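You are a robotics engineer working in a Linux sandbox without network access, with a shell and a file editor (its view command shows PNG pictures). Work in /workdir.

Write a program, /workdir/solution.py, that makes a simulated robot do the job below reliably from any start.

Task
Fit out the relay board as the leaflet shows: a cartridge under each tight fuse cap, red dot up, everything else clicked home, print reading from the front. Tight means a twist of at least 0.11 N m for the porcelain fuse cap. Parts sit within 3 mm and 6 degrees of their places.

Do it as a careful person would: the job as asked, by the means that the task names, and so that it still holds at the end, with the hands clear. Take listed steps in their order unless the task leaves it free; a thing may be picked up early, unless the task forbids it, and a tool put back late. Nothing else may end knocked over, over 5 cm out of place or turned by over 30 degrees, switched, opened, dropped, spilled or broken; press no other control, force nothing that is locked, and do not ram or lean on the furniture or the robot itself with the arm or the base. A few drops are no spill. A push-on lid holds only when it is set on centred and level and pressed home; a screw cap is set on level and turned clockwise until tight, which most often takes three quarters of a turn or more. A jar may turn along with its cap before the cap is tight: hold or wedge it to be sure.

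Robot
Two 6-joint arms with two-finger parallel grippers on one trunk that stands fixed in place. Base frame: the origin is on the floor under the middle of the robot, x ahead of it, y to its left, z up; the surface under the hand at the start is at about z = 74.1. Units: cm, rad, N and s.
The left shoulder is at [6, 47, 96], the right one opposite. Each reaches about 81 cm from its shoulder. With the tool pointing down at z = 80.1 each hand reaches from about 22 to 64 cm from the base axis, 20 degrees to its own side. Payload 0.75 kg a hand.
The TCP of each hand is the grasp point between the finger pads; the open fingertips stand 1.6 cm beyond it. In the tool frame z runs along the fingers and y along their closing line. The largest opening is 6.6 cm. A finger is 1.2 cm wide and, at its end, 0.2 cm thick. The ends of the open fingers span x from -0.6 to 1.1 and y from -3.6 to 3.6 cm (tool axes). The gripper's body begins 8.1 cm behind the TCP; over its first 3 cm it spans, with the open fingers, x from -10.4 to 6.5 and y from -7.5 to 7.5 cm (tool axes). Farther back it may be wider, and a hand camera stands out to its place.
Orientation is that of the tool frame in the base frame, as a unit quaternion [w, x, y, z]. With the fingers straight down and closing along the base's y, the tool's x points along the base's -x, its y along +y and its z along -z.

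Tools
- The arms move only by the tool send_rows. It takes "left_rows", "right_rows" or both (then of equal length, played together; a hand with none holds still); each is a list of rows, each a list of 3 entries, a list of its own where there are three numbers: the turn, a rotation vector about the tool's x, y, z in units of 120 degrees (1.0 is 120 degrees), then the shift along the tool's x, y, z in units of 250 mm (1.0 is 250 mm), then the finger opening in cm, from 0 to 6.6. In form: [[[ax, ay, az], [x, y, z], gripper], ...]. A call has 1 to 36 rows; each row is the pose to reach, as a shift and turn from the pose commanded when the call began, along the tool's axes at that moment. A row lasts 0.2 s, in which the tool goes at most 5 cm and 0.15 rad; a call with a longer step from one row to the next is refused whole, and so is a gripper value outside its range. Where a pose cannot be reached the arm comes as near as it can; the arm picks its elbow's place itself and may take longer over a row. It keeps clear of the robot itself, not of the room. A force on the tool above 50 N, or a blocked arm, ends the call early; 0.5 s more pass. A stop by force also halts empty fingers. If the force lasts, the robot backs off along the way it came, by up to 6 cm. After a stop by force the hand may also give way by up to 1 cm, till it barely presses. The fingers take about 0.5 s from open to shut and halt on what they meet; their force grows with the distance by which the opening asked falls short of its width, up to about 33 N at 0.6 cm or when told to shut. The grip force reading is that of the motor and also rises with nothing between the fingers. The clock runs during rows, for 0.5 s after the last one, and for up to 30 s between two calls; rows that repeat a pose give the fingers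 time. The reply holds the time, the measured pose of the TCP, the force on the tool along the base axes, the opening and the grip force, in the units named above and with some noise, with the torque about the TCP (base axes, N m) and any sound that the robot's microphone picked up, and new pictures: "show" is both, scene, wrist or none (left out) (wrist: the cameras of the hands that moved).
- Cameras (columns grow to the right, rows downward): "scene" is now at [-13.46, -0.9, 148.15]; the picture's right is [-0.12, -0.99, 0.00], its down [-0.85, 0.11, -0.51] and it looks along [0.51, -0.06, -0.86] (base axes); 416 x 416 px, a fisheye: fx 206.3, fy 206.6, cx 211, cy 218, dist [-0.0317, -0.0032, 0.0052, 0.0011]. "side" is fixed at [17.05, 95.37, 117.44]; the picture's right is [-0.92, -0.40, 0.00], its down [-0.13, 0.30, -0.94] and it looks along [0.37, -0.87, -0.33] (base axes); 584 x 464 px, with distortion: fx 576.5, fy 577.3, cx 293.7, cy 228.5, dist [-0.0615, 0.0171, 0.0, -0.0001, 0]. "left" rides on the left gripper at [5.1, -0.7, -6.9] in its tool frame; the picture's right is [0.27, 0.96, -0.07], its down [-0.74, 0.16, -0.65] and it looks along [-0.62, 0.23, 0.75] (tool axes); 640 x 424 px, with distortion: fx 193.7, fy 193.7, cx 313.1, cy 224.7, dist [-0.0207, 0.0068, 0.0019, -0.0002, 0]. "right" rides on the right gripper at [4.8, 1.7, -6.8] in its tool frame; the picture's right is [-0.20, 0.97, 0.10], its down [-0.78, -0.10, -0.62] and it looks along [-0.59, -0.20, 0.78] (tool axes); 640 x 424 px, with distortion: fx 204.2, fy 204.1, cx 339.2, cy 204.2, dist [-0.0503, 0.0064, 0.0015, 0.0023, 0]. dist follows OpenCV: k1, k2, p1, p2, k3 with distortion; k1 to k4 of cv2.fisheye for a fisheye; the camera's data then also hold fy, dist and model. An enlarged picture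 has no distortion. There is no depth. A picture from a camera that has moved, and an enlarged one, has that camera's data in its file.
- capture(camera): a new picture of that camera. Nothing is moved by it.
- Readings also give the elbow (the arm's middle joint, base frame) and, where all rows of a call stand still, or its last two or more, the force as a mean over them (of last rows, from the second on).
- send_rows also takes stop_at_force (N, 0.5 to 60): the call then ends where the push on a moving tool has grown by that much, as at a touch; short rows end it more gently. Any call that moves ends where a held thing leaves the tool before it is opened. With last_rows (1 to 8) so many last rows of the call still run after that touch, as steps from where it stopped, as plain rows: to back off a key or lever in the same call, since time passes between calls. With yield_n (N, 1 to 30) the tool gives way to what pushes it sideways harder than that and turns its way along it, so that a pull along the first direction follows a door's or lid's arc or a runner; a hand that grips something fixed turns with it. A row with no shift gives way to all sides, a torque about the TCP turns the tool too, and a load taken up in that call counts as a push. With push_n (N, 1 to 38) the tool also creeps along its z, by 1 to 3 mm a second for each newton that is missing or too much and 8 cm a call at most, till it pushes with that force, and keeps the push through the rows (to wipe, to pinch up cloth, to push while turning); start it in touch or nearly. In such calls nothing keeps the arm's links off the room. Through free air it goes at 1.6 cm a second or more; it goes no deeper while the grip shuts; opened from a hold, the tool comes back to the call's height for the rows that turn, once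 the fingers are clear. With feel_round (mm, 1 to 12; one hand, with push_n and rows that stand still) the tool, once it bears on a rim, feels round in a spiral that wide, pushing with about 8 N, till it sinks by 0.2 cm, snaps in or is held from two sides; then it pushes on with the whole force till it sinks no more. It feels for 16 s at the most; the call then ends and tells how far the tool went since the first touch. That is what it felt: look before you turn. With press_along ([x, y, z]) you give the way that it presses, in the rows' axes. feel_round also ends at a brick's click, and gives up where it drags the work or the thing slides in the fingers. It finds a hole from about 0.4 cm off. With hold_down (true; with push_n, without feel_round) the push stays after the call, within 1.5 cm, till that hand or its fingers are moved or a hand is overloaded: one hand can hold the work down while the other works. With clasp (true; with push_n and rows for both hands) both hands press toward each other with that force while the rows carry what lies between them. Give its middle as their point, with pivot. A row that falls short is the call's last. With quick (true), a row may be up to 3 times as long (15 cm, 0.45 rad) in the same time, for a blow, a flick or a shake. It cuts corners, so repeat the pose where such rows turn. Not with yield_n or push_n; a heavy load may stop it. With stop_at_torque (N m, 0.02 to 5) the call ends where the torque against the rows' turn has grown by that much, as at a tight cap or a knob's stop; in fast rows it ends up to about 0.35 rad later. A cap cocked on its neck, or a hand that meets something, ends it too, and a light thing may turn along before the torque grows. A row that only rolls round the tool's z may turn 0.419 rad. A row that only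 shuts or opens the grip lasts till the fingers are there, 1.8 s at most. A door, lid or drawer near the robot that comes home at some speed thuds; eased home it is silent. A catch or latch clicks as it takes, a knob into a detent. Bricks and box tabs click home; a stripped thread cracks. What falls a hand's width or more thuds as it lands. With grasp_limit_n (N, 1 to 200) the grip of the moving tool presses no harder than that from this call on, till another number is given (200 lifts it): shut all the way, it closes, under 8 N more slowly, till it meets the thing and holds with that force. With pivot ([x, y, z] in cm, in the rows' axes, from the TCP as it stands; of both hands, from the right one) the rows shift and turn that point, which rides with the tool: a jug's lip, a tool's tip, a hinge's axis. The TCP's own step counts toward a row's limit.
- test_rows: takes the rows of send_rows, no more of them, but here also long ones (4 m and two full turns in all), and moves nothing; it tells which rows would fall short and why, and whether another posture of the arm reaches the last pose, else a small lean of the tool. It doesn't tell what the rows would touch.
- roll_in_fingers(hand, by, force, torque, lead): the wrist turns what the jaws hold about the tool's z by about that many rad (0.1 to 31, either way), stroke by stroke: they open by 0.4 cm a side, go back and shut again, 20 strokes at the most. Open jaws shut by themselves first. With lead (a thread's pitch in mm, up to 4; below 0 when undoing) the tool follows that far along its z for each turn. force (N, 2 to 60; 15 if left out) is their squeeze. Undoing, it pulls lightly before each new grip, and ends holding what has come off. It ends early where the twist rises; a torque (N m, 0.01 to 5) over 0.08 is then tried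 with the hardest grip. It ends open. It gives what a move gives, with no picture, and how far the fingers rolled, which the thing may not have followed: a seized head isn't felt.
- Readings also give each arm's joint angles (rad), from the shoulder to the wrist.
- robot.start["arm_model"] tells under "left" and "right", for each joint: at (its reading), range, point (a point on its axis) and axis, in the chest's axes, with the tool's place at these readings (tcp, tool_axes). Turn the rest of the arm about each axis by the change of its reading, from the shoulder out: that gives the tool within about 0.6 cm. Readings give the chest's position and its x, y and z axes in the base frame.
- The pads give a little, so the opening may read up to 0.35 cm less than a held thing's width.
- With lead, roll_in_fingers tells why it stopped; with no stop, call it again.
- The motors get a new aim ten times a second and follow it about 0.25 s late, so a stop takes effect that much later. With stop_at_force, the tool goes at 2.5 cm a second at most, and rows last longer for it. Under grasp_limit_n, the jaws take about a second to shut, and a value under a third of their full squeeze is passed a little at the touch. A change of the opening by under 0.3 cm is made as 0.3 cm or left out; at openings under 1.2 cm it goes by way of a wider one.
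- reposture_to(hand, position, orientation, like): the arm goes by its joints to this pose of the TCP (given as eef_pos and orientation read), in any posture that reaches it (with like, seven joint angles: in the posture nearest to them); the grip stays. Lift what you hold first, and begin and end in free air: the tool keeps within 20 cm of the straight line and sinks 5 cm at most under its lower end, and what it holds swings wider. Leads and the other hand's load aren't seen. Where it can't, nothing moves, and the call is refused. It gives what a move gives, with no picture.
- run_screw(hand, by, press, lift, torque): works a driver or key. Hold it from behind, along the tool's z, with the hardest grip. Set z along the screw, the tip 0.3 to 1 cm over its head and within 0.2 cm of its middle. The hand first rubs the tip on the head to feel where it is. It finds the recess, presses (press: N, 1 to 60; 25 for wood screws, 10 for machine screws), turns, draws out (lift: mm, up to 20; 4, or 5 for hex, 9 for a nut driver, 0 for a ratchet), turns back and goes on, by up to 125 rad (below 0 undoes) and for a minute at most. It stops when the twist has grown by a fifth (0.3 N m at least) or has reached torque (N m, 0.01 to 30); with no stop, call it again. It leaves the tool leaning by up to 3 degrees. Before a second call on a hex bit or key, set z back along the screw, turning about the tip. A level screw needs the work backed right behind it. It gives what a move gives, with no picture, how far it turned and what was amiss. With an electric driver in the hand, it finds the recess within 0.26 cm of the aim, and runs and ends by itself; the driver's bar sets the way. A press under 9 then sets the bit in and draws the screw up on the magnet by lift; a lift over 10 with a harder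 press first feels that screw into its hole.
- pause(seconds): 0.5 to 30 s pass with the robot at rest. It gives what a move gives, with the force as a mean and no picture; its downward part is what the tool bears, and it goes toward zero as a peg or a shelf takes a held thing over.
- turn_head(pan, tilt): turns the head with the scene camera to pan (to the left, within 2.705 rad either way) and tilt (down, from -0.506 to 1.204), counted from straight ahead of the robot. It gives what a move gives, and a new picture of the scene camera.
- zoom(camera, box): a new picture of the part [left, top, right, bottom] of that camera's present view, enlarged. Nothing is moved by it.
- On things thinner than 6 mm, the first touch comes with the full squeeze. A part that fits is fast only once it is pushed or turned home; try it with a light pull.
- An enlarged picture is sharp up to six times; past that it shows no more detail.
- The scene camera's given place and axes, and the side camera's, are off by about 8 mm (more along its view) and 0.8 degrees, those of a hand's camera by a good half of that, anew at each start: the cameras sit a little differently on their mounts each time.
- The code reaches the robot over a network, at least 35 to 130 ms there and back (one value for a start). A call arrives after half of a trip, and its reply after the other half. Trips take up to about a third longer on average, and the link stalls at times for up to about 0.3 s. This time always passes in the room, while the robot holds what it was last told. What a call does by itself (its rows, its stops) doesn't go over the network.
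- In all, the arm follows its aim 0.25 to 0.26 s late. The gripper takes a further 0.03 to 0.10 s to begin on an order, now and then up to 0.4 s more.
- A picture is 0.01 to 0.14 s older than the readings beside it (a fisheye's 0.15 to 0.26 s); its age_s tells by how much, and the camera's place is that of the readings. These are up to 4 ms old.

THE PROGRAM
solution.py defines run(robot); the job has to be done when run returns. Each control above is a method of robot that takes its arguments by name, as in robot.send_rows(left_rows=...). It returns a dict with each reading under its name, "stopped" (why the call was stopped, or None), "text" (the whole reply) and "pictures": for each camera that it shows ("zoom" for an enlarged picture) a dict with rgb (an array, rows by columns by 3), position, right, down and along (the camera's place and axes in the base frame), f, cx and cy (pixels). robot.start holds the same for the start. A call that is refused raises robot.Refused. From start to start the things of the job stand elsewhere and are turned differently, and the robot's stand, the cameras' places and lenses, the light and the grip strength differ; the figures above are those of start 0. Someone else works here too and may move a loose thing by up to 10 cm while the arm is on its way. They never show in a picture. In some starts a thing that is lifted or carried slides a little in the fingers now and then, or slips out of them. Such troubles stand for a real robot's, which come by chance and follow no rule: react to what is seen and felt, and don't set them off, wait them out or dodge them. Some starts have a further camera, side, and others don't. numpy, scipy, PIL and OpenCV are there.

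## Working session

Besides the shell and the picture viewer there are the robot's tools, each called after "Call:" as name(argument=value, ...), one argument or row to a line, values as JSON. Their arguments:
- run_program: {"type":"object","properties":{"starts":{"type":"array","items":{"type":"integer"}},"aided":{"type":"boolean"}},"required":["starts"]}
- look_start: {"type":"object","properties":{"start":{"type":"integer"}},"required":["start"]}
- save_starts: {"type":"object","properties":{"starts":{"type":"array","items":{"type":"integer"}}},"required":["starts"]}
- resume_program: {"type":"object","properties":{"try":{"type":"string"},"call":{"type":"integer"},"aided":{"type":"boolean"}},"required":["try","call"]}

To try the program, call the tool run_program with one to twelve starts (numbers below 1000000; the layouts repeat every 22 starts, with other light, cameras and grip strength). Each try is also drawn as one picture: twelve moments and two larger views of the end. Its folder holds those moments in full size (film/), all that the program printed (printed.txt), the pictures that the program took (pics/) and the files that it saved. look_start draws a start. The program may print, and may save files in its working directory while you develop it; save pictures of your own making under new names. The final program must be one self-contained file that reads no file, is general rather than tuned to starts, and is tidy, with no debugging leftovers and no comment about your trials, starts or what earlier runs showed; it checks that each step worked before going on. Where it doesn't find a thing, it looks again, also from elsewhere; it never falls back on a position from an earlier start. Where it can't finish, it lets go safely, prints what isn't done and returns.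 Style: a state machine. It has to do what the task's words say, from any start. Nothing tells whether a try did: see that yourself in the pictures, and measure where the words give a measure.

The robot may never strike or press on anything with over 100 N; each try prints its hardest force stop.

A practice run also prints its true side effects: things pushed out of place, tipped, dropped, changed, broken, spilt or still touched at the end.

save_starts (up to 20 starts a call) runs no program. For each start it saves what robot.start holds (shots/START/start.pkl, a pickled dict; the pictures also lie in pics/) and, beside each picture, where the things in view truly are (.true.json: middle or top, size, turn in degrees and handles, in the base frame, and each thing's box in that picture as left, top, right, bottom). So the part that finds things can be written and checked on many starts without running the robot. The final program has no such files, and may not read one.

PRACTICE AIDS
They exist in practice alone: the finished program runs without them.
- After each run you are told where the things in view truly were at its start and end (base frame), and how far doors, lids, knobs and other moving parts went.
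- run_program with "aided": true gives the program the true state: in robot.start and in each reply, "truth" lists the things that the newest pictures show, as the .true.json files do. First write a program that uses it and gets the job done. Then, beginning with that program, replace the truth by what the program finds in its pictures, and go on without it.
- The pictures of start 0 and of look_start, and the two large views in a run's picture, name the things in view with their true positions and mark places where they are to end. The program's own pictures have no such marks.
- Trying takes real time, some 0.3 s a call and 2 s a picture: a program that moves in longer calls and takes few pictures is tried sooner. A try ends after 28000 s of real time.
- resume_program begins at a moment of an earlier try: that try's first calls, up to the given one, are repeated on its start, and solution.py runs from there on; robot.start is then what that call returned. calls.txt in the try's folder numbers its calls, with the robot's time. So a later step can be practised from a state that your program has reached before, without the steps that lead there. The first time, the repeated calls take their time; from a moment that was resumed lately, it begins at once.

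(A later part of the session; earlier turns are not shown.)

```bash
cd /workdir && dev/lg.sh 025_start23 640 1075 | grep -vE "^ (push|board|bring|hold)|(take|carry|align|insert|press|release|verify)$|snap" | head -120
```

```text
 VERDICT timer ok [ 0.01 0.09 -0.19 0.02 -0.01 0.19] 0.57 True
#661 inspect timer stage left cost 3.36 tilt 5 [34.51 33.2 ]
 seen 1.84 [0.6 0.0 0.0 -0.0 -0.0 -0.3] lean 0
 #677 send_rows: stopped in row 11 (left hand): the held thing left the tool; the commanded pose is now the measured one
SETBACK stopped in row 11 (left hand): the held thing left the tool; the commanded pose is now the measured one
#677 recover
#680 survey
 missing [('timer', 1), ('blue relay', 1), ('orange relay', 1)]
#691 search
 cand timer 1.75 [-0.0 -0.0 -0.1 -0.0 0.0 -0.0] lean 90 [32.65 28.8 76.1 ]
 cand timer 1.73 [0.0 -0.0 -0.0 -0.0 -0.0 -0.0] lean 90 [32.66 28.8 76.1 ]
 cand timer 1.73 [0.0 -0.0 0.0 -0.0 -0.0 -0.0] lean 90 [32.66 28.8 76.1 ]
 cand orange relay 0.79 [0.0 -0.0 0.0 -0.0 -0.1 -0.0] lean 90 [33.11 46.08 75.43]
 cand orange relay 0.78 [-0.3 0.0 -0.0 0.0 0.5 -0.0] lean 90 [33.12 46.07 75.43]
 cand orange relay 0.77 [0.1 0.0 -0.0 0.0 -0.1 -0.0] lean 90 [32.81 49.13 75.43]
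 cand blue relay 0.80 [-1.8 0.0 0.0 0.0 -0.0 0.1] lean 180 [25.15 27.55 75.82]
 cand orange relay 0.96 [-0.0 -0.0 -0.0 0.0 0.0 -0.0] lean 90 [25.7 27.99 75.11]
 cand orange relay 0.96 [0.0 -0.0 0.0 -0.0 -0.0 -0.0] lean 90 [25.69 28. 75.11]
 cand orange relay 0.94 [0.0 0.0 -0.0 0.0 -0.0 -0.0] lean 90 [24.16 30.7 75.11]
 cand orange relay 0.69 [7.5 -0.0 0.0 -0.0 -0.3 0.0] lean 90 [51.67 47.92 75.43]
#701 survey
 missing [('blue relay', 1), ('orange relay', 1)]
#712 survey
 missing [('blue relay', 1), ('orange relay', 1)]
#722 inspect blue relay fit left cost 0.54 tilt 20 [36.72 -8.08]
 seen 1.60 [-0.6 -0.5 0.0 0.0 -0.0 -0.7] lean 0
 VERDICT blue relay ok [-0.01 -0.06 0.37 0. -0.04 0.13] 0.83 True
#744 search
 cand orange relay 0.77 [0.1 -0.0 -0.0 -0.0 -0.2 -0.0] lean 90 [33.15 46.08 75.43]
 cand orange relay 0.79 [-0.1 0.0 0.0 0.0 0.2 -0.0] lean 90 [33.15 46.08 75.43]
 cand orange relay 0.95 [-1.8 -5.8 -0.7 -14.3 0.6 -5.4] lean 76 [32.76 48.74 75.47]
 cand blue relay 0.97 [-1.5 0.4 0.1 2.8 -1.9 -0.3] lean 177 [25.24 27.48 75.81]
 cand orange relay 0.96 [0.0 -0.0 -0.0 0.0 -0.0 -0.0] lean 90 [25.7 27.98 75.11]
 cand orange relay 0.96 [-0.0 -0.0 0.0 -0.1 0.0 -0.0] lean 90 [25.7 27.97 75.11]
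 cand orange relay 0.93 [0.0 -0.4 -0.0 -0.5 0.0 0.0] lean 90 [24.18 30.7 75.11]
 cand blue relay 1.00 [-0.0 0.0 -0.0 0.1 0.0 0.0] lean 90 [36.06 35.9 75.11]
 cand blue relay 1.01 [-0.0 -0.0 0.0 -0.1 -0.0 -0.1] lean 180 [35.75 35.69 75.82]
 cand blue relay 0.96 [0.0 0.0 -0.0 0.0 -0.0 0.0] lean 90 [36.06 35.89 75.11]
 cand orange relay 0.76 [0.0 -0.0 0.0 -0.0 -0.1 -180.0] lean 180 [35.13 35.64 75.82]
 cand orange relay 0.79 [-0.1 -0.0 0.0 0.0 0.2 0.0] lean 90 [38.1 36.16 75.43]
 cand orange relay 0.86 [-0.8 2.7 3.2 -7.5 1.3 1.2] lean 82 [37.81 36.15 76.03]
 cand blue relay 1.13 [-0.0 -0.0 0.0 -0.0 0.0 0.0] lean 180 [40.83 -8.71 77.12]
 cand blue relay 1.08 [0.3 3.2 -0.0 0.1 -0.0 -90.1] lean 180 [37.85 -6.14 77.12]
 cand blue relay 0.91 [-0.0 -0.3 0.0 0.0 0.0 0.1] lean 180 [41.03 -8.76 75.82]
 cand orange relay 1.16 [-0.0 -0.0 0.0 -0.0 0.0 0.0] lean 180 [40.83 -8.71 77.12]
 cand orange relay 0.95 [-0.1 3.2 -0.0 -0.0 -0.0 0.0] lean 180 [41.15 -8.75 75.82]
 cand orange relay 1.09 [0.3 3.2 -0.0 0.1 -0.0 -90.0] lean 180 [37.85 -6.14 77.12]
 cand blue relay 1.02 [0.9 -1.7 0.9 -12.2 10.7 -0.1] lean 164 [ 51.83 -32.77 75.83]
 cand orange relay 0.90 [-9.5 -1.7 0.9 -0.8 22.1 5.4] lean 68 [ 40.96 -30.63 75.11]
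 cand orange relay 0.72 [-1.8 -0.0 0.1 -0.0 2.6 -0.0] lean 90 [ 40.53 -28.13 75.43]
 cand orange relay 0.74 [-0.0 0.4 0.0 0.5 0.0 -0.0] lean 90 [ 40.82 -28.07 75.11]
 cand blue relay 1.07 [-0.5 4.5 -0.4 14.1 9.5 -3.3] lean 163 [ 52.24 -32.55 75.97]
 cand orange relay 1.08 [0.1 -4.2 -0.5 -14.5 -9.0 -7.8] lean 163 [ 52.25 -32.56 75.98]
 cand blue relay 0.68 [3.2 -0.0 4.8 -0.0 -6.5 0.0] lean 90 [ 77.96 -36.65 75.43]
 cand orange relay 0.76 [-0.0 -0.3 -0.0 -0.0 0.0 179.2] lean 180 [ 74.18 -30.69 75.82]
 cand blue relay 0.79 [-0.0 3.4 -0.0 -0.3 -0.0 0.0] lean 90 [ 62.95 -26.62 75.11]
 cand blue relay 0.84 [0.0 -0.5 0.1 -0.3 0.0 -0.0] lean 90 [ 62.85 -26.62 75.11]
 cand blue relay 0.76 [2.6 -0.0 0.0 0.0 0.3 0.0] lean 90 [ 63.04 -26.34 75.43]
 cand orange relay 0.90 [1.7 -0.0 0.0 0.0 -0.5 0.0] lean 90 [ 63.68 -24.59 75.43]
 cand orange relay 0.91 [-0.2 0.0 -0.1 -0.0 -0.8 -0.0] lean 90 [ 63.6 -24.58 75.43]
 cand orange relay 1.02 [3.6 4.1 0.9 6.3 3.4 19.1] lean 86 [ 63.95 -24.65 75.66]
 cand blue relay 1.00 [-0.0 0.0 0.0 -0.0 0.0 -0.4] lean 180 [39.97 0.65 75.82]
 cand orange relay 0.86 [-4.0 0.0 0.0 -0.0 -0.0 -179.1] lean 180 [40.18 0.79 75.82]
 cand blue relay 1.12 [0.0 2.3 -0.0 -0.0 0.0 0.4] lean 180 [56.8 -3.01 75.82]
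 cand orange relay 1.12 [0.0 2.3 -0.0 -0.0 0.0 0.4] lean 180 [56.8 -3.01 75.82]
 cand blue relay 0.98 [0.6 0.1 0.0 0.0 -0.0 -2.9] lean 180 [39.78 1.69 75.82]
 cand blue relay 1.06 [1.8 -1.5 0.0 -0.2 -1.5 -5.8] lean 90 [50.7 10.13 75.56]
 cand blue relay 1.04 [-1.4 2.7 0.0 1.7 -4.1 22.4] lean 92 [50.84 10.12 75.58]
 cand orange relay 1.07 [1.7 0.0 0.2 0.0 -1.3 0.0] lean 90 [50.13 14.77 75.43]
 cand orange relay 1.23 [-0.7 0.5 -0.6 2.2 4.2 -25.0] lean 93 [50.2 14.85 75.34]
 cand orange relay 1.03 [1.1 3.4 0.0 -0.0 0.0 6.7] lean 180 [39.61 1.99 75.82]
 cand blue relay 1.00 [0.1 0.0 -0.0 0.0 0.0 0.7] lean 180 [52.15 -0.57 75.82]
 cand blue relay 0.90 [1.7 -2.3 0.0 -0.0 -0.0 124.1] lean 180 [56.6 -1.74 75.82]
 cand blue relay 1.02 [3.7 6.9 1.4 9.9 31.1 -176.9] lean 159 [56.12 21.28 75.85]
 cand blue relay 1.10 [0.0 0.0 -0.0 -0.0 0.0 0.0] lean 90 [36.08 35.9 75.11]
 cand blue relay 1.15 [-0.0 0.2 0.0 0.1 -0.0 0.0] lean 90 [36.09 35.91 75.11]
 cand blue relay 0.96 [-0.1 -0.0 0.1 -0.0 0.1 0.0] lean 90 [35.56 35.96 75.43]
 cand blue relay 1.24 [-0.0 -0.0 -0.0 0.0 -0.0 0.0] lean 90 [36.05 35.92 75.11]
 cand blue relay 1.25 [-0.0 0.2 -0.1 0.4 0.0 0.0] lean 90 [36.05 35.91 75.11]
 cand blue relay 1.30 [1.1 0.1 -1.3 -6.6 -1.4 -4.5] lean 97 [35.93 35.83 75.13]
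#804 survey
 missing [('blue relay', 1)]
#815 search
 cand blue relay 0.99 [0.2 0.3 0.4 2.4 -1.6 -0.4] lean 177 [25.25 27.49 75.79]
 cand blue relay 0.85 [-0.0 0.0 0.0 0.0 0.0 -0.0] lean 90 [36.06 35.89 75.11]
 cand blue relay 0.84 [0.0 0.1 -0.0 0.1 -0.0 -0.0] lean 90 [36.05 35.89 75.11]
 cand blue relay 0.80 [-0.0 0.0 -0.0 0.0 0.1 -0.0] lean 90 [36.25 35.91 75.43]
 cand blue relay 1.06 [-0.9 -5.2 -0.2 -19.0 -1.8 88.7] lean 163 [ 51.76 -32.77 75.95]
 cand blue relay 1.09 [-0.7 4.3 -0.5 13.6 9.4 -3.3] lean 164 [ 52.22 -32.59 75.98]
 cand blue relay 0.82 [17.1 7.5 3.0 18.7 -31.3 13.7] lean 111 [ 78.08 -35.81 75.26]
 cand blue relay 0.80 [0.0 8.4 -0.0 -0.8 0.0 0.0] lean 90 [ 63.36 -26.6 75.11]
 cand blue relay 0.96 [7.5 -12.2 -4.2 -23.0 0.2 2.1] lean 113 [ 63.18 -26.96 75.66]
 cand blue relay 1.00 [-11.6 -7.0 -3.1 0.4 22.9 2.1] lean 113 [ 63.24 -27.11 75.29]
 cand blue relay 0.86 [3.5 -0.9 0.0 0.0 -0.0 162.1] lean 180 [39.95 0.57 75.82]
 cand blue relay 1.22 [1.2 -1.3 1.7 2.1 -14.8 -3.1] lean 165 [56.26 -3. 75.74]
 cand blue relay 1.06 [0.9 3.4 0.0 -0.0 0.0 6.7] lean 180 [39.6 2.04 75.82]
 cand blue relay 0.98 [0.1 3.5 -0.0 -0.0 -0.0 169.9] lean 180 [56.88 -1.61 75.82]
 cand blue relay 0.95 [-0.2 1.0 -0.0 -0.0 0.0 3.1] lean 180 [51.86 -0.5 75.82]
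 cand blue relay 1.32 [0.4 0.8 -0.9 16.7 -12.0 11.6] lean 159 [43.2 32.62 76.07]
 cand blue relay 1.02 [-0.1 -6.7 5.7 -19.0 3.0 1.3] lean 161 [56.12 21.32 75.4 ]
 cand blue relay 0.69 [-0.2 -0.0 -0.0 -0.0 -0.0 0.2] lean 180 [68.91 27.89 75.82]
 cand blue relay 1.19 [-0.0 0.1 -0.0 0.3 -0.0 0.0] lean 90 [36.11 35.9 75.11]
 cand blue relay 1.12 [0.0 0.0 -0.0 0.2 0.0 0.0] lean 90 [36.11 35.9 75.11]
 cand blue relay 1.02 [0.1 0.0 -0.1 0.0 -0.2 -0.0] lean 90 [35.59 35.93 75.43]
 cand blue relay 1.22 [-0.0 0.0 0.0 0.1 -0.0 -0.0] lean 90 [36.05 35.91 75.11]
 cand blue relay 1.23 [0.0 0.1 -0.0 0.2 0.0 0.0] lean 90 [36.05 35.91 75.11]
 cand blue relay 1.29 [0.9 -1.4 -1.8 6.4 2.2 -6.1] lean 97 [35.91 35.81 75. ]
#872 inspect orange relay fit left cost 0.20 tilt 5 [43.5 33.02]
 seen 1.73 [-0.8 -0.1 0.0 0.0 -0.0 0.2] lean 0
 VERDICT orange relay ok [-0.14 -0.06 0.58 -0.11 -0.11 0.04] 0.82 True
#900 survey
 missing [('blue relay', 1)]
#911 survey
 missing [('blue relay', 1)]
#921 survey
 missing [('blue relay', 1)]
#931 inspect duct cover stage right cost 6.23 tilt 0 [ 54.89 -21.63]
 seen 1.68 [-1.0 0.1 -0.0 0.0 -0.0 0.0] lean 0
#944 set_down
#950 inspect duct cover fit left cost 0.92 tilt 5 [32. 0.]
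```

View /workdir/runs/025_start23/film.png

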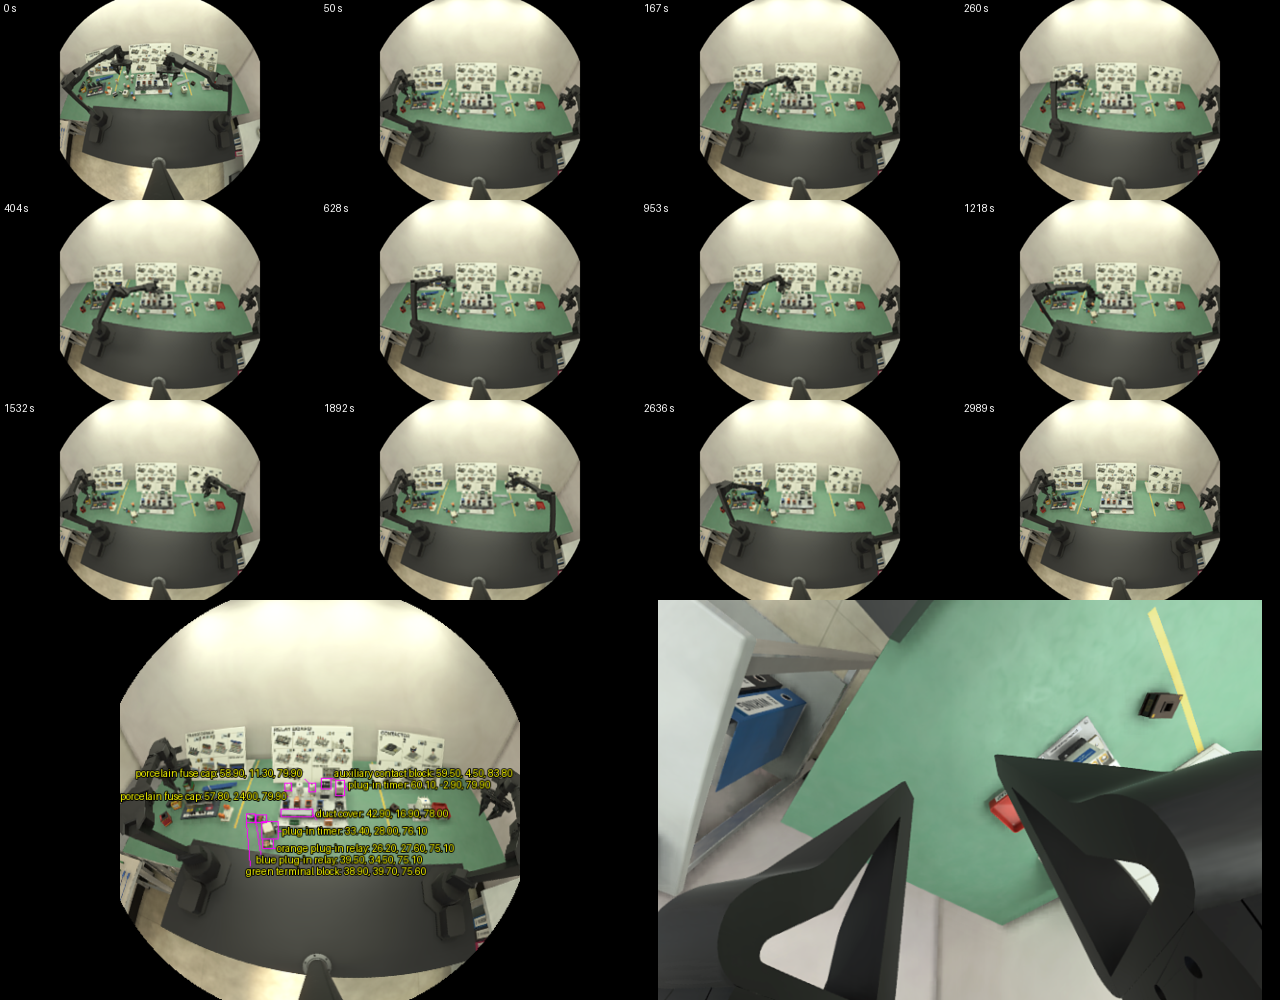

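```bash
cd /workdir && cat > tmp/r1.py <<'E'
import sys;sys.path.insert(0,'dev')
from lib import *
S=module('h');D=[d for d in snaps('025_start23',S) if hasattr(d,'view') and 691<=d.n<=804]
ims=[]
for d in D:
    v=d.get()
    if any(v.inside(v.pixels(np.array(p)),40) for p in ((25.7,28,75.1),(38,35,75.1))):
        im=v.rgb.copy();cv2.putText(im,str(d.n),(3,14),0,.5,(255,255,0));ims.append(im)
print(len(ims));mont(ims[:2]+ims[-2:],2)
E
python tmp/r1.py
```

```text
12
```

View /workdir/tmp/m.png

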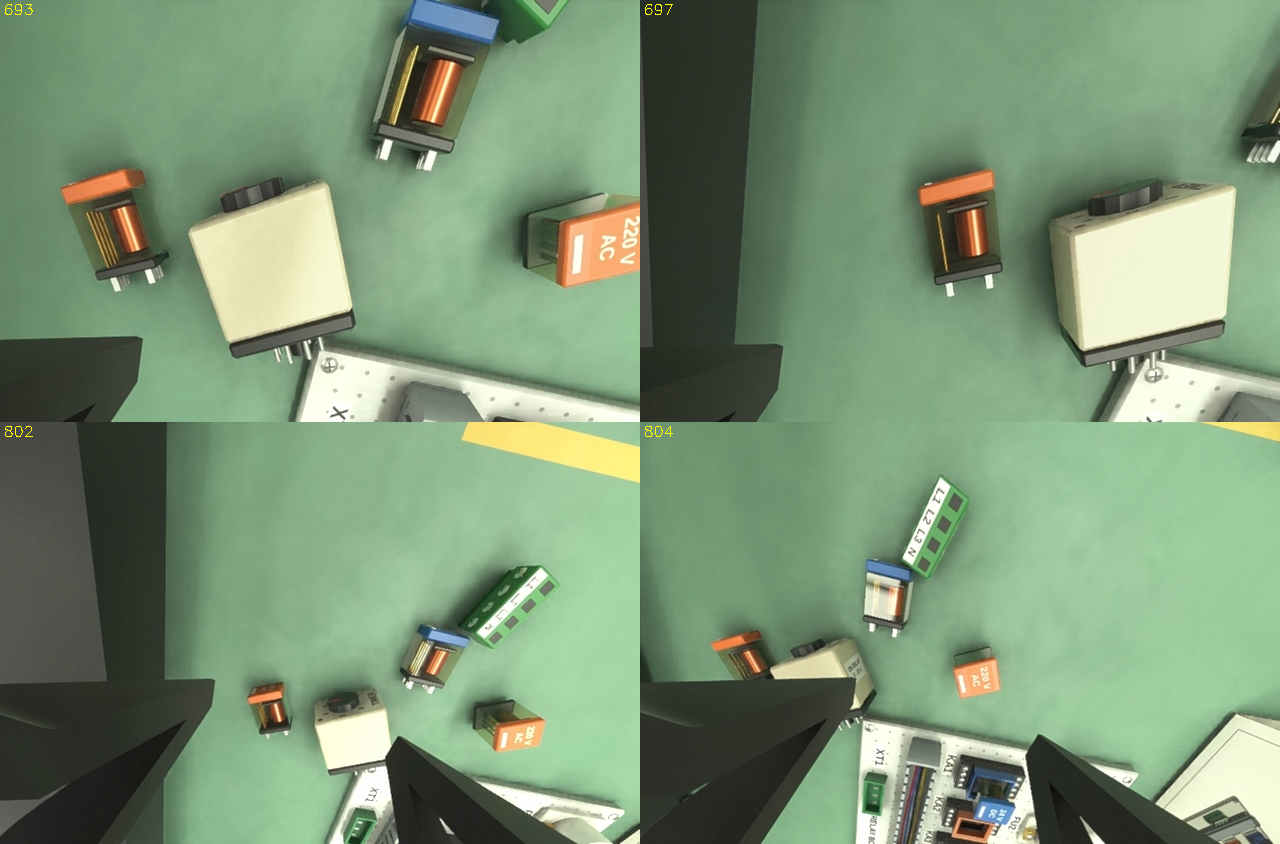

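```bash
cd /workdir && cat src/b_shapes.py | grep -v '^$'; grep -n -A9 "def relay_shape" src/c_models.py; cat > tmp/r2.py <<'E'
import sys;sys.path.insert(0,'dev')
from lib import *
S,j=job_at('025_start23',701);b=j.bench;p=[p for p in b.parts if S.lean_of(p.place)>1][0];print(p.kind.name,p.place);ob=b.obstacles(p);k=p.kind
print([P[:2,3] for s,P in b.clutter if P[0,3]<45 and P[1,3]<45])
for g in S.righting_grasps(p,j.arms[:1],b.scale):
    T=p.place@g.pose
    if abs(T[2,1])<.45 and T[2,2]<0 and abs(S.apply(g.pose,S.PAD)[:2]).max()<.01: print(S.apply(T,S.PAD),T[:3,2],'x_z %.1f'%T[2,0],g.arm.backward(T),'%.2f %.2f'%(ob.clearance(S.apply(T,S.finger_points(round(g.width+.8,1)))),ob.clearance(S.apply(T,S.body_points(g.arm)))))
E
python tmp/r2.py
```

```text
# --------------------------------------------------------------------------- shapes
def rect(width, depth, z):
    return np.array([[-1, -1, 0], [1, -1, 0], [1, 1, 0], [-1, 1, 0]]) * [width / 2, depth / 2, 0] + [0, 0, z]
def disc(radius, z, corners=24):
    angle = np.arange(corners) * 2 * np.pi / corners
    radius = radius / (1 - (np.pi / corners) ** 2 / 3)
    return np.c_[radius * np.cos(angle), radius * np.sin(angle), np.full(corners, z)]
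class Shape:
    """A thing's looks: flat coloured faces and the edges between them. Its `solids` are what is in the way."""
    def __init__(self):
        self.points, self.faces, self.colours, self.solids = [], [], [], []
    def loft(self, rings, colours, at=(0, 0)):
        """Skins a stack of rings and closes its ends; `at` is an x, y offset or a pose."""
        place = at if np.ndim(at) == 2 else shift(*at)
        colours = np.broadcast_to(colours, (len(rings), 3))
        first, count = len(self.points), len(rings[0])
        self.points += list(apply(place, np.concatenate(rings)))
        for level, colour in enumerate(colours[:-1]):
            low = first + level * count
            for i in range(count):
                j = (i + 1) % count
                self.faces.append([low + i, low + j, low + count + j, low + count + i])
                self.colours.append(colour)
        self.faces.append(list(range(len(self.points) - count, len(self.points))))
        self.colours.append(colours[-1])
        if len(rings) > 1:
            self.faces.append(list(range(first, first + count))[::-1])
            self.colours.append(colours[0])
        low, high = np.min(self.points[first:], 0), np.max(self.points[first:], 0)
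        if (high - low > (1.2, 1.2, 0.3)).all():
            self.solid(low, high, count > 4)
    def solid(self, low, high, is_round=False):
        """Adds a block: its middle, its half sizes and the radius of its upright edges."""
        half = np.subtract(high, low) / 2
        self.solids.append(np.r_[low + half, half, half[0] * is_round])
    def box(self, width, depth, low, high, colour, at=(0, 0), bevel=0.0):
        rings = [rect(width, depth, low), rect(width, depth, high - bevel)]
        if bevel:
            rings.append(rect(width - 2 * bevel, depth - 2 * bevel, high))
        self.loft(rings, colour, at)
    def level(self, place):
        """The base's axes at the shape's middle, in the shape's own axes."""
        return inv(place) @ pose(apply(place, self.middle))
    def turned(self, place, x=0.0, y=0.0, z=0.0):
        """A pose of the shape, turned about the base's axes through its middle."""
        return place @ self.level(place) @ turn(x, y, z) @ inv(self.level(place))
    def finish(self, scale=1.0):
        self.points, self.solids = np.array(self.points) * scale, np.array(self.solids) * scale
        self.low, self.high = self.points.min(0), self.points.max(0)
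        self.middle = np.array([0, 0, (self.low[2] + self.high[2]) / 2])
        self.radius = norm(self.points - self.middle, axis=1).max()
        self.colours = np.array(self.colours, np.float32)
        self.anchors = np.array([face[0] for face in self.faces])
        a, b, c = (self.points[[face[k * len(face) // 3] for face in self.faces]] for k in range(3))
        self.normals = unit(np.cross(b - a, c - a))
        sides = {}
        for index, face in enumerate(self.faces):
            for edge in zip(face, face[1:] + face[:1]):
                sides.setdefault(tuple(sorted(edge)), []).append(index)
        self.edges = np.array(list(sides))
        self.sides = np.array([(pair[0], pair[-1]) for pair in sides.values()])
        left, right = self.sides.T
        self.marked = ((left == right) | ((self.normals[left] * self.normals[right]).sum(1) < 0.85)
                       | (self.colours[left] != self.colours[right]).any(1))
        self.corners = np.concatenate(self.faces)
        self.starts = np.cumsum([0] + [len(face) for face in self.faces[:-1]])
        return self
101:def relay_shape(colour):
102-    shape = Shape()
103-    width, depth, base, lid, top = _(2.091), _(2.69), _(1.074), _(3.565), _(4.096)
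104-    shape.box(_(2.076), _(2.674), _(0.671), base, BLACK)
105-    shape.box(width, depth, lid, top, colour, bevel=0.06)
106-    shape.loft([rect(width, depth, base), rect(width, depth, lid)], AMBER)
107-    shape.loft([rect(_(1.211), _(0.25), top + 0.01)], WHITE, (0, _(-0.987)))
108-    return shape
109-
110-
timer [[ 0.   -0.83 -0.55 34.95]
 [-0.   -0.55  0.83 25.31]
 [-1.   -0.   -0.   76.1 ]
 [ 0.    0.    0.    1.  ]]
[]
[32.1  29.63 76.1 ] [ 0.5  -0.76 -0.42] x_z 0.9 None 1.34 -3.84
[32.1  29.63 76.1 ] [ 0.45 -0.68 -0.57] x_z 0.8 None 1.24 -1.63
[32.1  29.63 76.1 ] [ 0.39 -0.59 -0.71] x_z 0.7 None 1.17 -1.16
[32.1  29.63 76.1 ] [ 0.32 -0.48 -0.82] x_z 0.6 None 1.12 0.52
[32.1  29.63 76.1 ] [ 0.23 -0.35 -0.91] x_z 0.4 None 1.11 1.99
[32.65 28.8  76.1 ] [ 0.5  -0.76 -0.42] x_z 0.9 None 1.34 -3.84
[32.65 28.8  76.1 ] [ 0.45 -0.68 -0.57] x_z 0.8 None 1.24 -1.58
[32.65 28.8  76.1 ] [ 0.39 -0.59 -0.71] x_z 0.7 None 1.17 -0.60
[32.65 28.8  76.1 ] [ 0.32 -0.48 -0.82] x_z 0.6 None 1.12 1.07
[32.65 28.8  76.1 ] [ 0.23 -0.35 -0.91] x_z 0.4 None 1.11 2.54
[32.1  29.63 76.1 ] [ 0.5  -0.76 -0.42] x_z -0.9 None 1.19 -2.45
[32.1  29.63 76.1 ] [ 0.45 -0.68 -0.57] x_z -0.8 None 1.10 -1.22
[32.1  29.63 76.1 ] [ 0.39 -0.59 -0.71] x_z -0.7 None 1.05 0.42
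[32.1  29.63 76.1 ] [ 0.32 -0.48 -0.82] x_z -0.6 None 1.03 1.31
[32.1  29.63 76.1 ] [ 0.23 -0.35 -0.91] x_z -0.4 None 1.04 2.66
[32.65 28.8  76.1 ] [ 0.5  -0.76 -0.42] x_z -0.9 None 1.19 -2.45
[32.65 28.8  76.1 ] [ 0.45 -0.68 -0.57] x_z -0.8 None 1.10 -0.94
[32.65 28.8  76.1 ] [ 0.39 -0.59 -0.71] x_z -0.7 None 1.05 0.97
[32.65 28.8  76.1 ] [ 0.32 -0.48 -0.82] x_z -0.6 None 1.03 1.80
[32.65 28.8  76.1 ] [ 0.23 -0.35 -0.91] x_z -0.4 None 1.04 3.00
```

```bash
cd /workdir && cat > tmp/r3.py <<'E'
"""relay recognition: upright (hand + head) and lying"""
import sys;sys.path.insert(0,'dev')
from lib import *
S=module('h');H=[];T=[];ims=[];KS=eval(os.environ.get('KS','(4,5)'))
for run in ['025_start%d'%s for s in (22,24,26,28,30)]:
    L=open(f'runs/{run}/log.txt').read().split('\n');st=[(int(l.split()[0][1:]),l.split()[3]) for l in L if l.startswith('#')];D=snaps(run,S);first=True
    for d in D:
        if hasattr(d,'view') and d.cur is not None and d.parts[d.cur][0] in KS and [s for n,s in st if n<d.n][-1]=='inspect':
            b=bench_of(d,S);p=b.parts[d.cur];v=d.get();s,P=S.recognise(v,p.kind,p.place,2,[(S.fingers_shape(d.width),d.tool),*b.scene(p)]);H.append(s*(1 if (P[:2,0]@p.place[:2,0])>0 else -1))
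            if len(H)%6==1: w=v.towards(p.middle,28,3.5);ims+=[np.r_[w.rgb,S.Drawing(w,[(p.kind.shape,P)]).rgb]]
        if hasattr(d,'tiles') and first:
            first=False;b=bench_of(d,S);V=d.get()
            for p in b.parts:
                if b.kinds.index(p.kind) in KS: s,P=S.recognise(S.best_view(V,p.middle),p.kind,p.place,1.5,b.scene(p));T.append(s*(1 if (P[:2,0]@p.place[:2,0])>0 else -1))
print('hand',np.sort(H));print('head',np.sort(T))
for d in snaps('025_start23',S):
    if d.n in(693,697,802,804):
        b=bench_of(d,S);v=d.get();b.parts=[p for p in b.parts if S.lean_of(p.place)<1 or p.kind.name=='timer']
        for k,pt in((b.kinds[4],(36,35.9)),(b.kinds[5],(25.7,28))):
            f=b.find_parts([v],k,[S.shift(*pt,b.table)@r for r in k.rests()],4,8,(S.fingers_shape(d.width),d.tool))
            if f:
                s,P=max(f,key=S.first);print(d.n,k.name,'%.2f'%s,S.apply(P,k.shape.middle),P[2,:3]);w=v.towards(S.apply(P,k.shape.middle),28,3.5)
                if d.n in(693,804):ims+=[np.r_[w.rgb,S.Drawing(w,[(k.shape,P)]).rgb]]
mont(ims,8)
E
python tmp/r3.py > tmp/a.txt & sleep 3; python - <<'E'
import sys;sys.path.insert(0,'dev')
from ed import *
ed('c',"""    shape.loft([rect(width, depth, base), rect(width, depth, lid)], AMBER)
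""","""    shape.box(width, depth, lid, base, SMOKE)  # The case is clear: turned inside out, it shows what is in it.
    shape.loft([disc(0.53, 1.35, 12), disc(0.53, 2.85, 12)], COPPER, (0, 0.35))
    for x in np.linspace(-0.66, 0.66, 4):
        shape.box(0.2, 0.06, base, 2.95, BRASS, (x, -0.72))
    for side in (-1, 1):
        shape.box(1.4, 0.24, 0, 0.67, STEEL, (0, side * 0.72))
""")
ed('c',"ORANGE, RUST, GREEN, AMBER = (235, 140, 55), (215, 115, 75), (55, 140, 80), (150, 190, 90)","ORANGE, RUST, COPPER, GREEN, SMOKE = (235, 140, 55), (215, 115, 75), (190, 95, 45), (55, 140, 80), (90, 105, 60)")
E
python tmp/r3.py > tmp/b.txt; wait; cat tmp/a.txt tmp/b.txt
```

```text
hand [1.49 1.5  1.5  1.55 1.56 1.57 1.58 1.58 1.58 1.58 1.6  1.63 1.65 1.67 1.68 1.73 1.73 1.74 1.74 1.74 1.75]
head [1.44 1.53 1.54 1.54 1.57 1.57 1.58 1.59 1.6  1.61 1.61 1.62 1.62 1.62 1.63 1.64 1.65 1.66 1.67 1.68]
693 blue relay 1.03 [36.1  35.92 75.06] [1.   0.01 0.05]
693 orange relay 1.14 [25.69 28.01 75.11] [-1.  0.  0.]
697 blue relay 0.82 [35.16 32.19 75.43] [ 0. -1. -0.]
697 orange relay 0.99 [25.7  28.   75.11] [-1. -0.  0.]
802 blue relay 1.11 [36.08 35.91 75.11] [ 1. -0. -0.]
802 orange relay 1.21 [25.62 28.02 75.11] [ 1. -0.  0.]
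804 blue relay 1.29 [35.9  35.86 74.95] [ 0.08 -0.99 -0.07]
804 orange relay 1.56 [25.62 28.04 75.11] [-1.  0.  0.]
hand [1.33 1.36 1.37 1.45 1.49 1.5  1.51 1.52 1.53 1.53 1.53 1.56 1.58 1.6  1.6  1.61 1.62 1.67 1.67 1.69 1.71]
head [1.38 1.4  1.42 1.43 1.45 1.47 1.47 1.48 1.49 1.5  1.5  1.53 1.53 1.54 1.55 1.55 1.58 1.58 1.65 1.69]
693 blue relay 1.20 [36.09 35.52 75.11] [1. 0. 0.]
693 orange relay 1.36 [25.86 27.71 75.11] [ 1. -0.  0.]
697 orange relay 1.35 [25.81 27.67 75.11] [ 1. -0.  0.]
802 blue relay 1.22 [36.08 35.55 75.11] [ 1. -0. -0.]
802 orange relay 1.37 [25.82 27.72 75.11] [ 1. -0.  0.]
804 blue relay 1.01 [36.07 35.58 75.11] [ 1.  0. -0.]
804 orange relay 1.44 [25.84 27.77 75.11] [ 1. -0. -0.]
```

View /workdir/tmp/m.png

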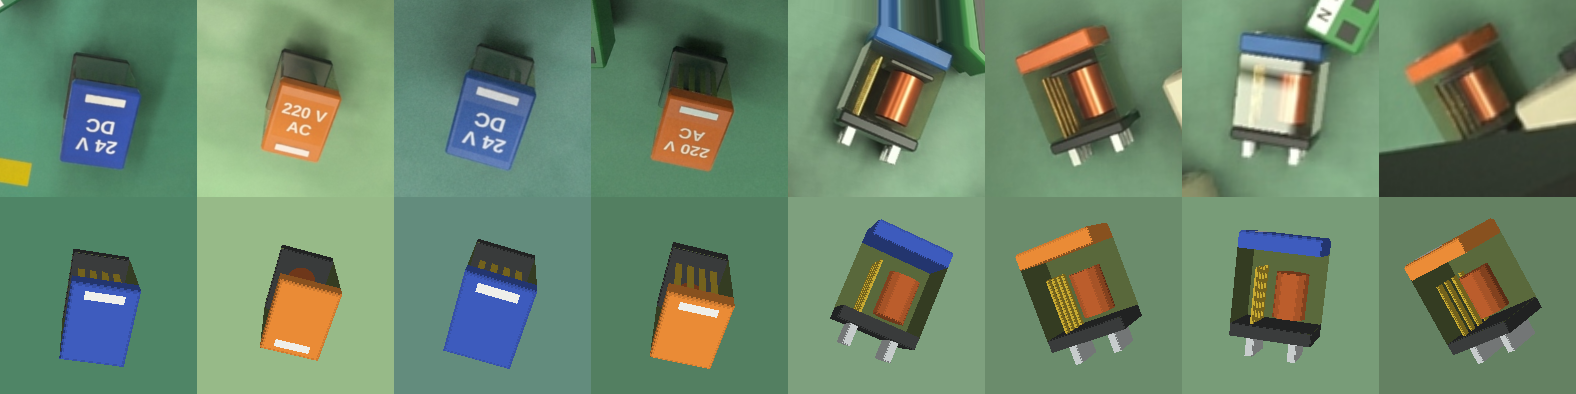

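```bash
cd /workdir && python - <<'E'
import sys;sys.path.insert(0,'dev')
from ed import *
ed('c',"""    shape.loft([disc(0.53, 1.35, 12), disc(0.53, 2.85, 12)], COPPER, (0, 0.35))
    for x in np.linspace(-0.66, 0.66, 4):
        shape.box(0.2, 0.06, base, 2.95, BRASS, (x, -0.72))
""","""    shape.loft([disc(0.54, 1.28, 12), disc(0.54, 2.95, 12)], COPPER, (0, 0.35))
""")
E
python tmp/r3.py > tmp/a.txt & sleep 3; cp src/c_models.py tmp/c_A.py; python - <<'E'
import sys;sys.path.insert(0,'dev')
from ed import *
ed('c',"""    shape.box(width, depth, lid, base, SMOKE)  # The case is clear: turned inside out, it shows what is in it.
    shape.loft([disc(0.54, 1.28, 12), disc(0.54, 2.95, 12)], COPPER, (0, 0.35))
""","""    shape.box(width, depth, base, lid, SMOKE)
    for at, tip in (((width / 2, 0.3), (0, 1, 0)), ((-width / 2, 0.3), (0, -1, 0)), ((0, depth / 2), (-1, 0, 0))):
        shape.loft([rect(*(1 + 0.6 * np.abs(tip[1::-1])), 0.01)], COPPER, pose((*at, 2.1), np.multiply(tip, np.pi / 2)))
""")
ed('c',"(90, 105, 60)","(105, 120, 80)")
E
python tmp/r3.py > tmp/b.txt; wait; cat tmp/a.txt tmp/b.txt
```

```text
hand [1.38 1.4  1.42 1.46 1.49 1.51 1.56 1.57 1.58 1.59 1.6  1.61 1.61 1.65 1.65 1.67 1.67 1.68 1.68 1.72 1.75]
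head [1.43 1.45 1.47 1.48 1.51 1.52 1.52 1.53 1.53 1.53 1.55 1.55 1.55 1.55 1.56 1.57 1.58 1.59 1.67 1.67]
693 blue relay 1.28 [36.12 35.53 75.11] [ 1.  0. -0.]
693 orange relay 1.40 [25.87 27.73 75.11] [ 1. -0.  0.]
697 orange relay 1.35 [26.07 27.84 75.43] [ 0. -1. -0.]
802 blue relay 1.23 [36.11 35.53 75.11] [ 1.  0. -0.]
802 orange relay 1.42 [25.85 27.75 75.11] [ 1. -0.  0.]
804 blue relay 1.09 [36.08 35.59 75.11] [ 1.  0. -0.]
804 orange relay 1.63 [26.1  27.92 75.43] [-0. -1. -0.]
hand [1.44 1.47 1.48 1.5  1.51 1.56 1.6  1.6  1.61 1.61 1.61 1.65 1.66 1.67 1.67 1.69 1.69 1.7  1.71 1.74 1.79]
head [1.37 1.44 1.45 1.46 1.47 1.5  1.53 1.54 1.55 1.56 1.56 1.57 1.58 1.59 1.6  1.6  1.61 1.62 1.62 1.63]
693 blue relay 1.42 [36.31 35.57 75.13] [0.97 0.24 0.06]
693 orange relay 1.35 [25.83 27.76 75.27] [0.83 0.54 0.09]
697 orange relay 1.34 [25.63 27.59 75.44] [ 0. -1.  0.]
802 blue relay 1.24 [35.92 35.56 75.12] [1. 0. 0.]
802 orange relay 1.25 [25.82 27.72 75.12] [-1. -0.  0.]
804 blue relay 1.21 [36.14 35.4  75.44] [ 0.96 -0.18 -0.23]
804 orange relay 1.49 [26.06 27.9  75.44] [-0. -1. -0.]
```

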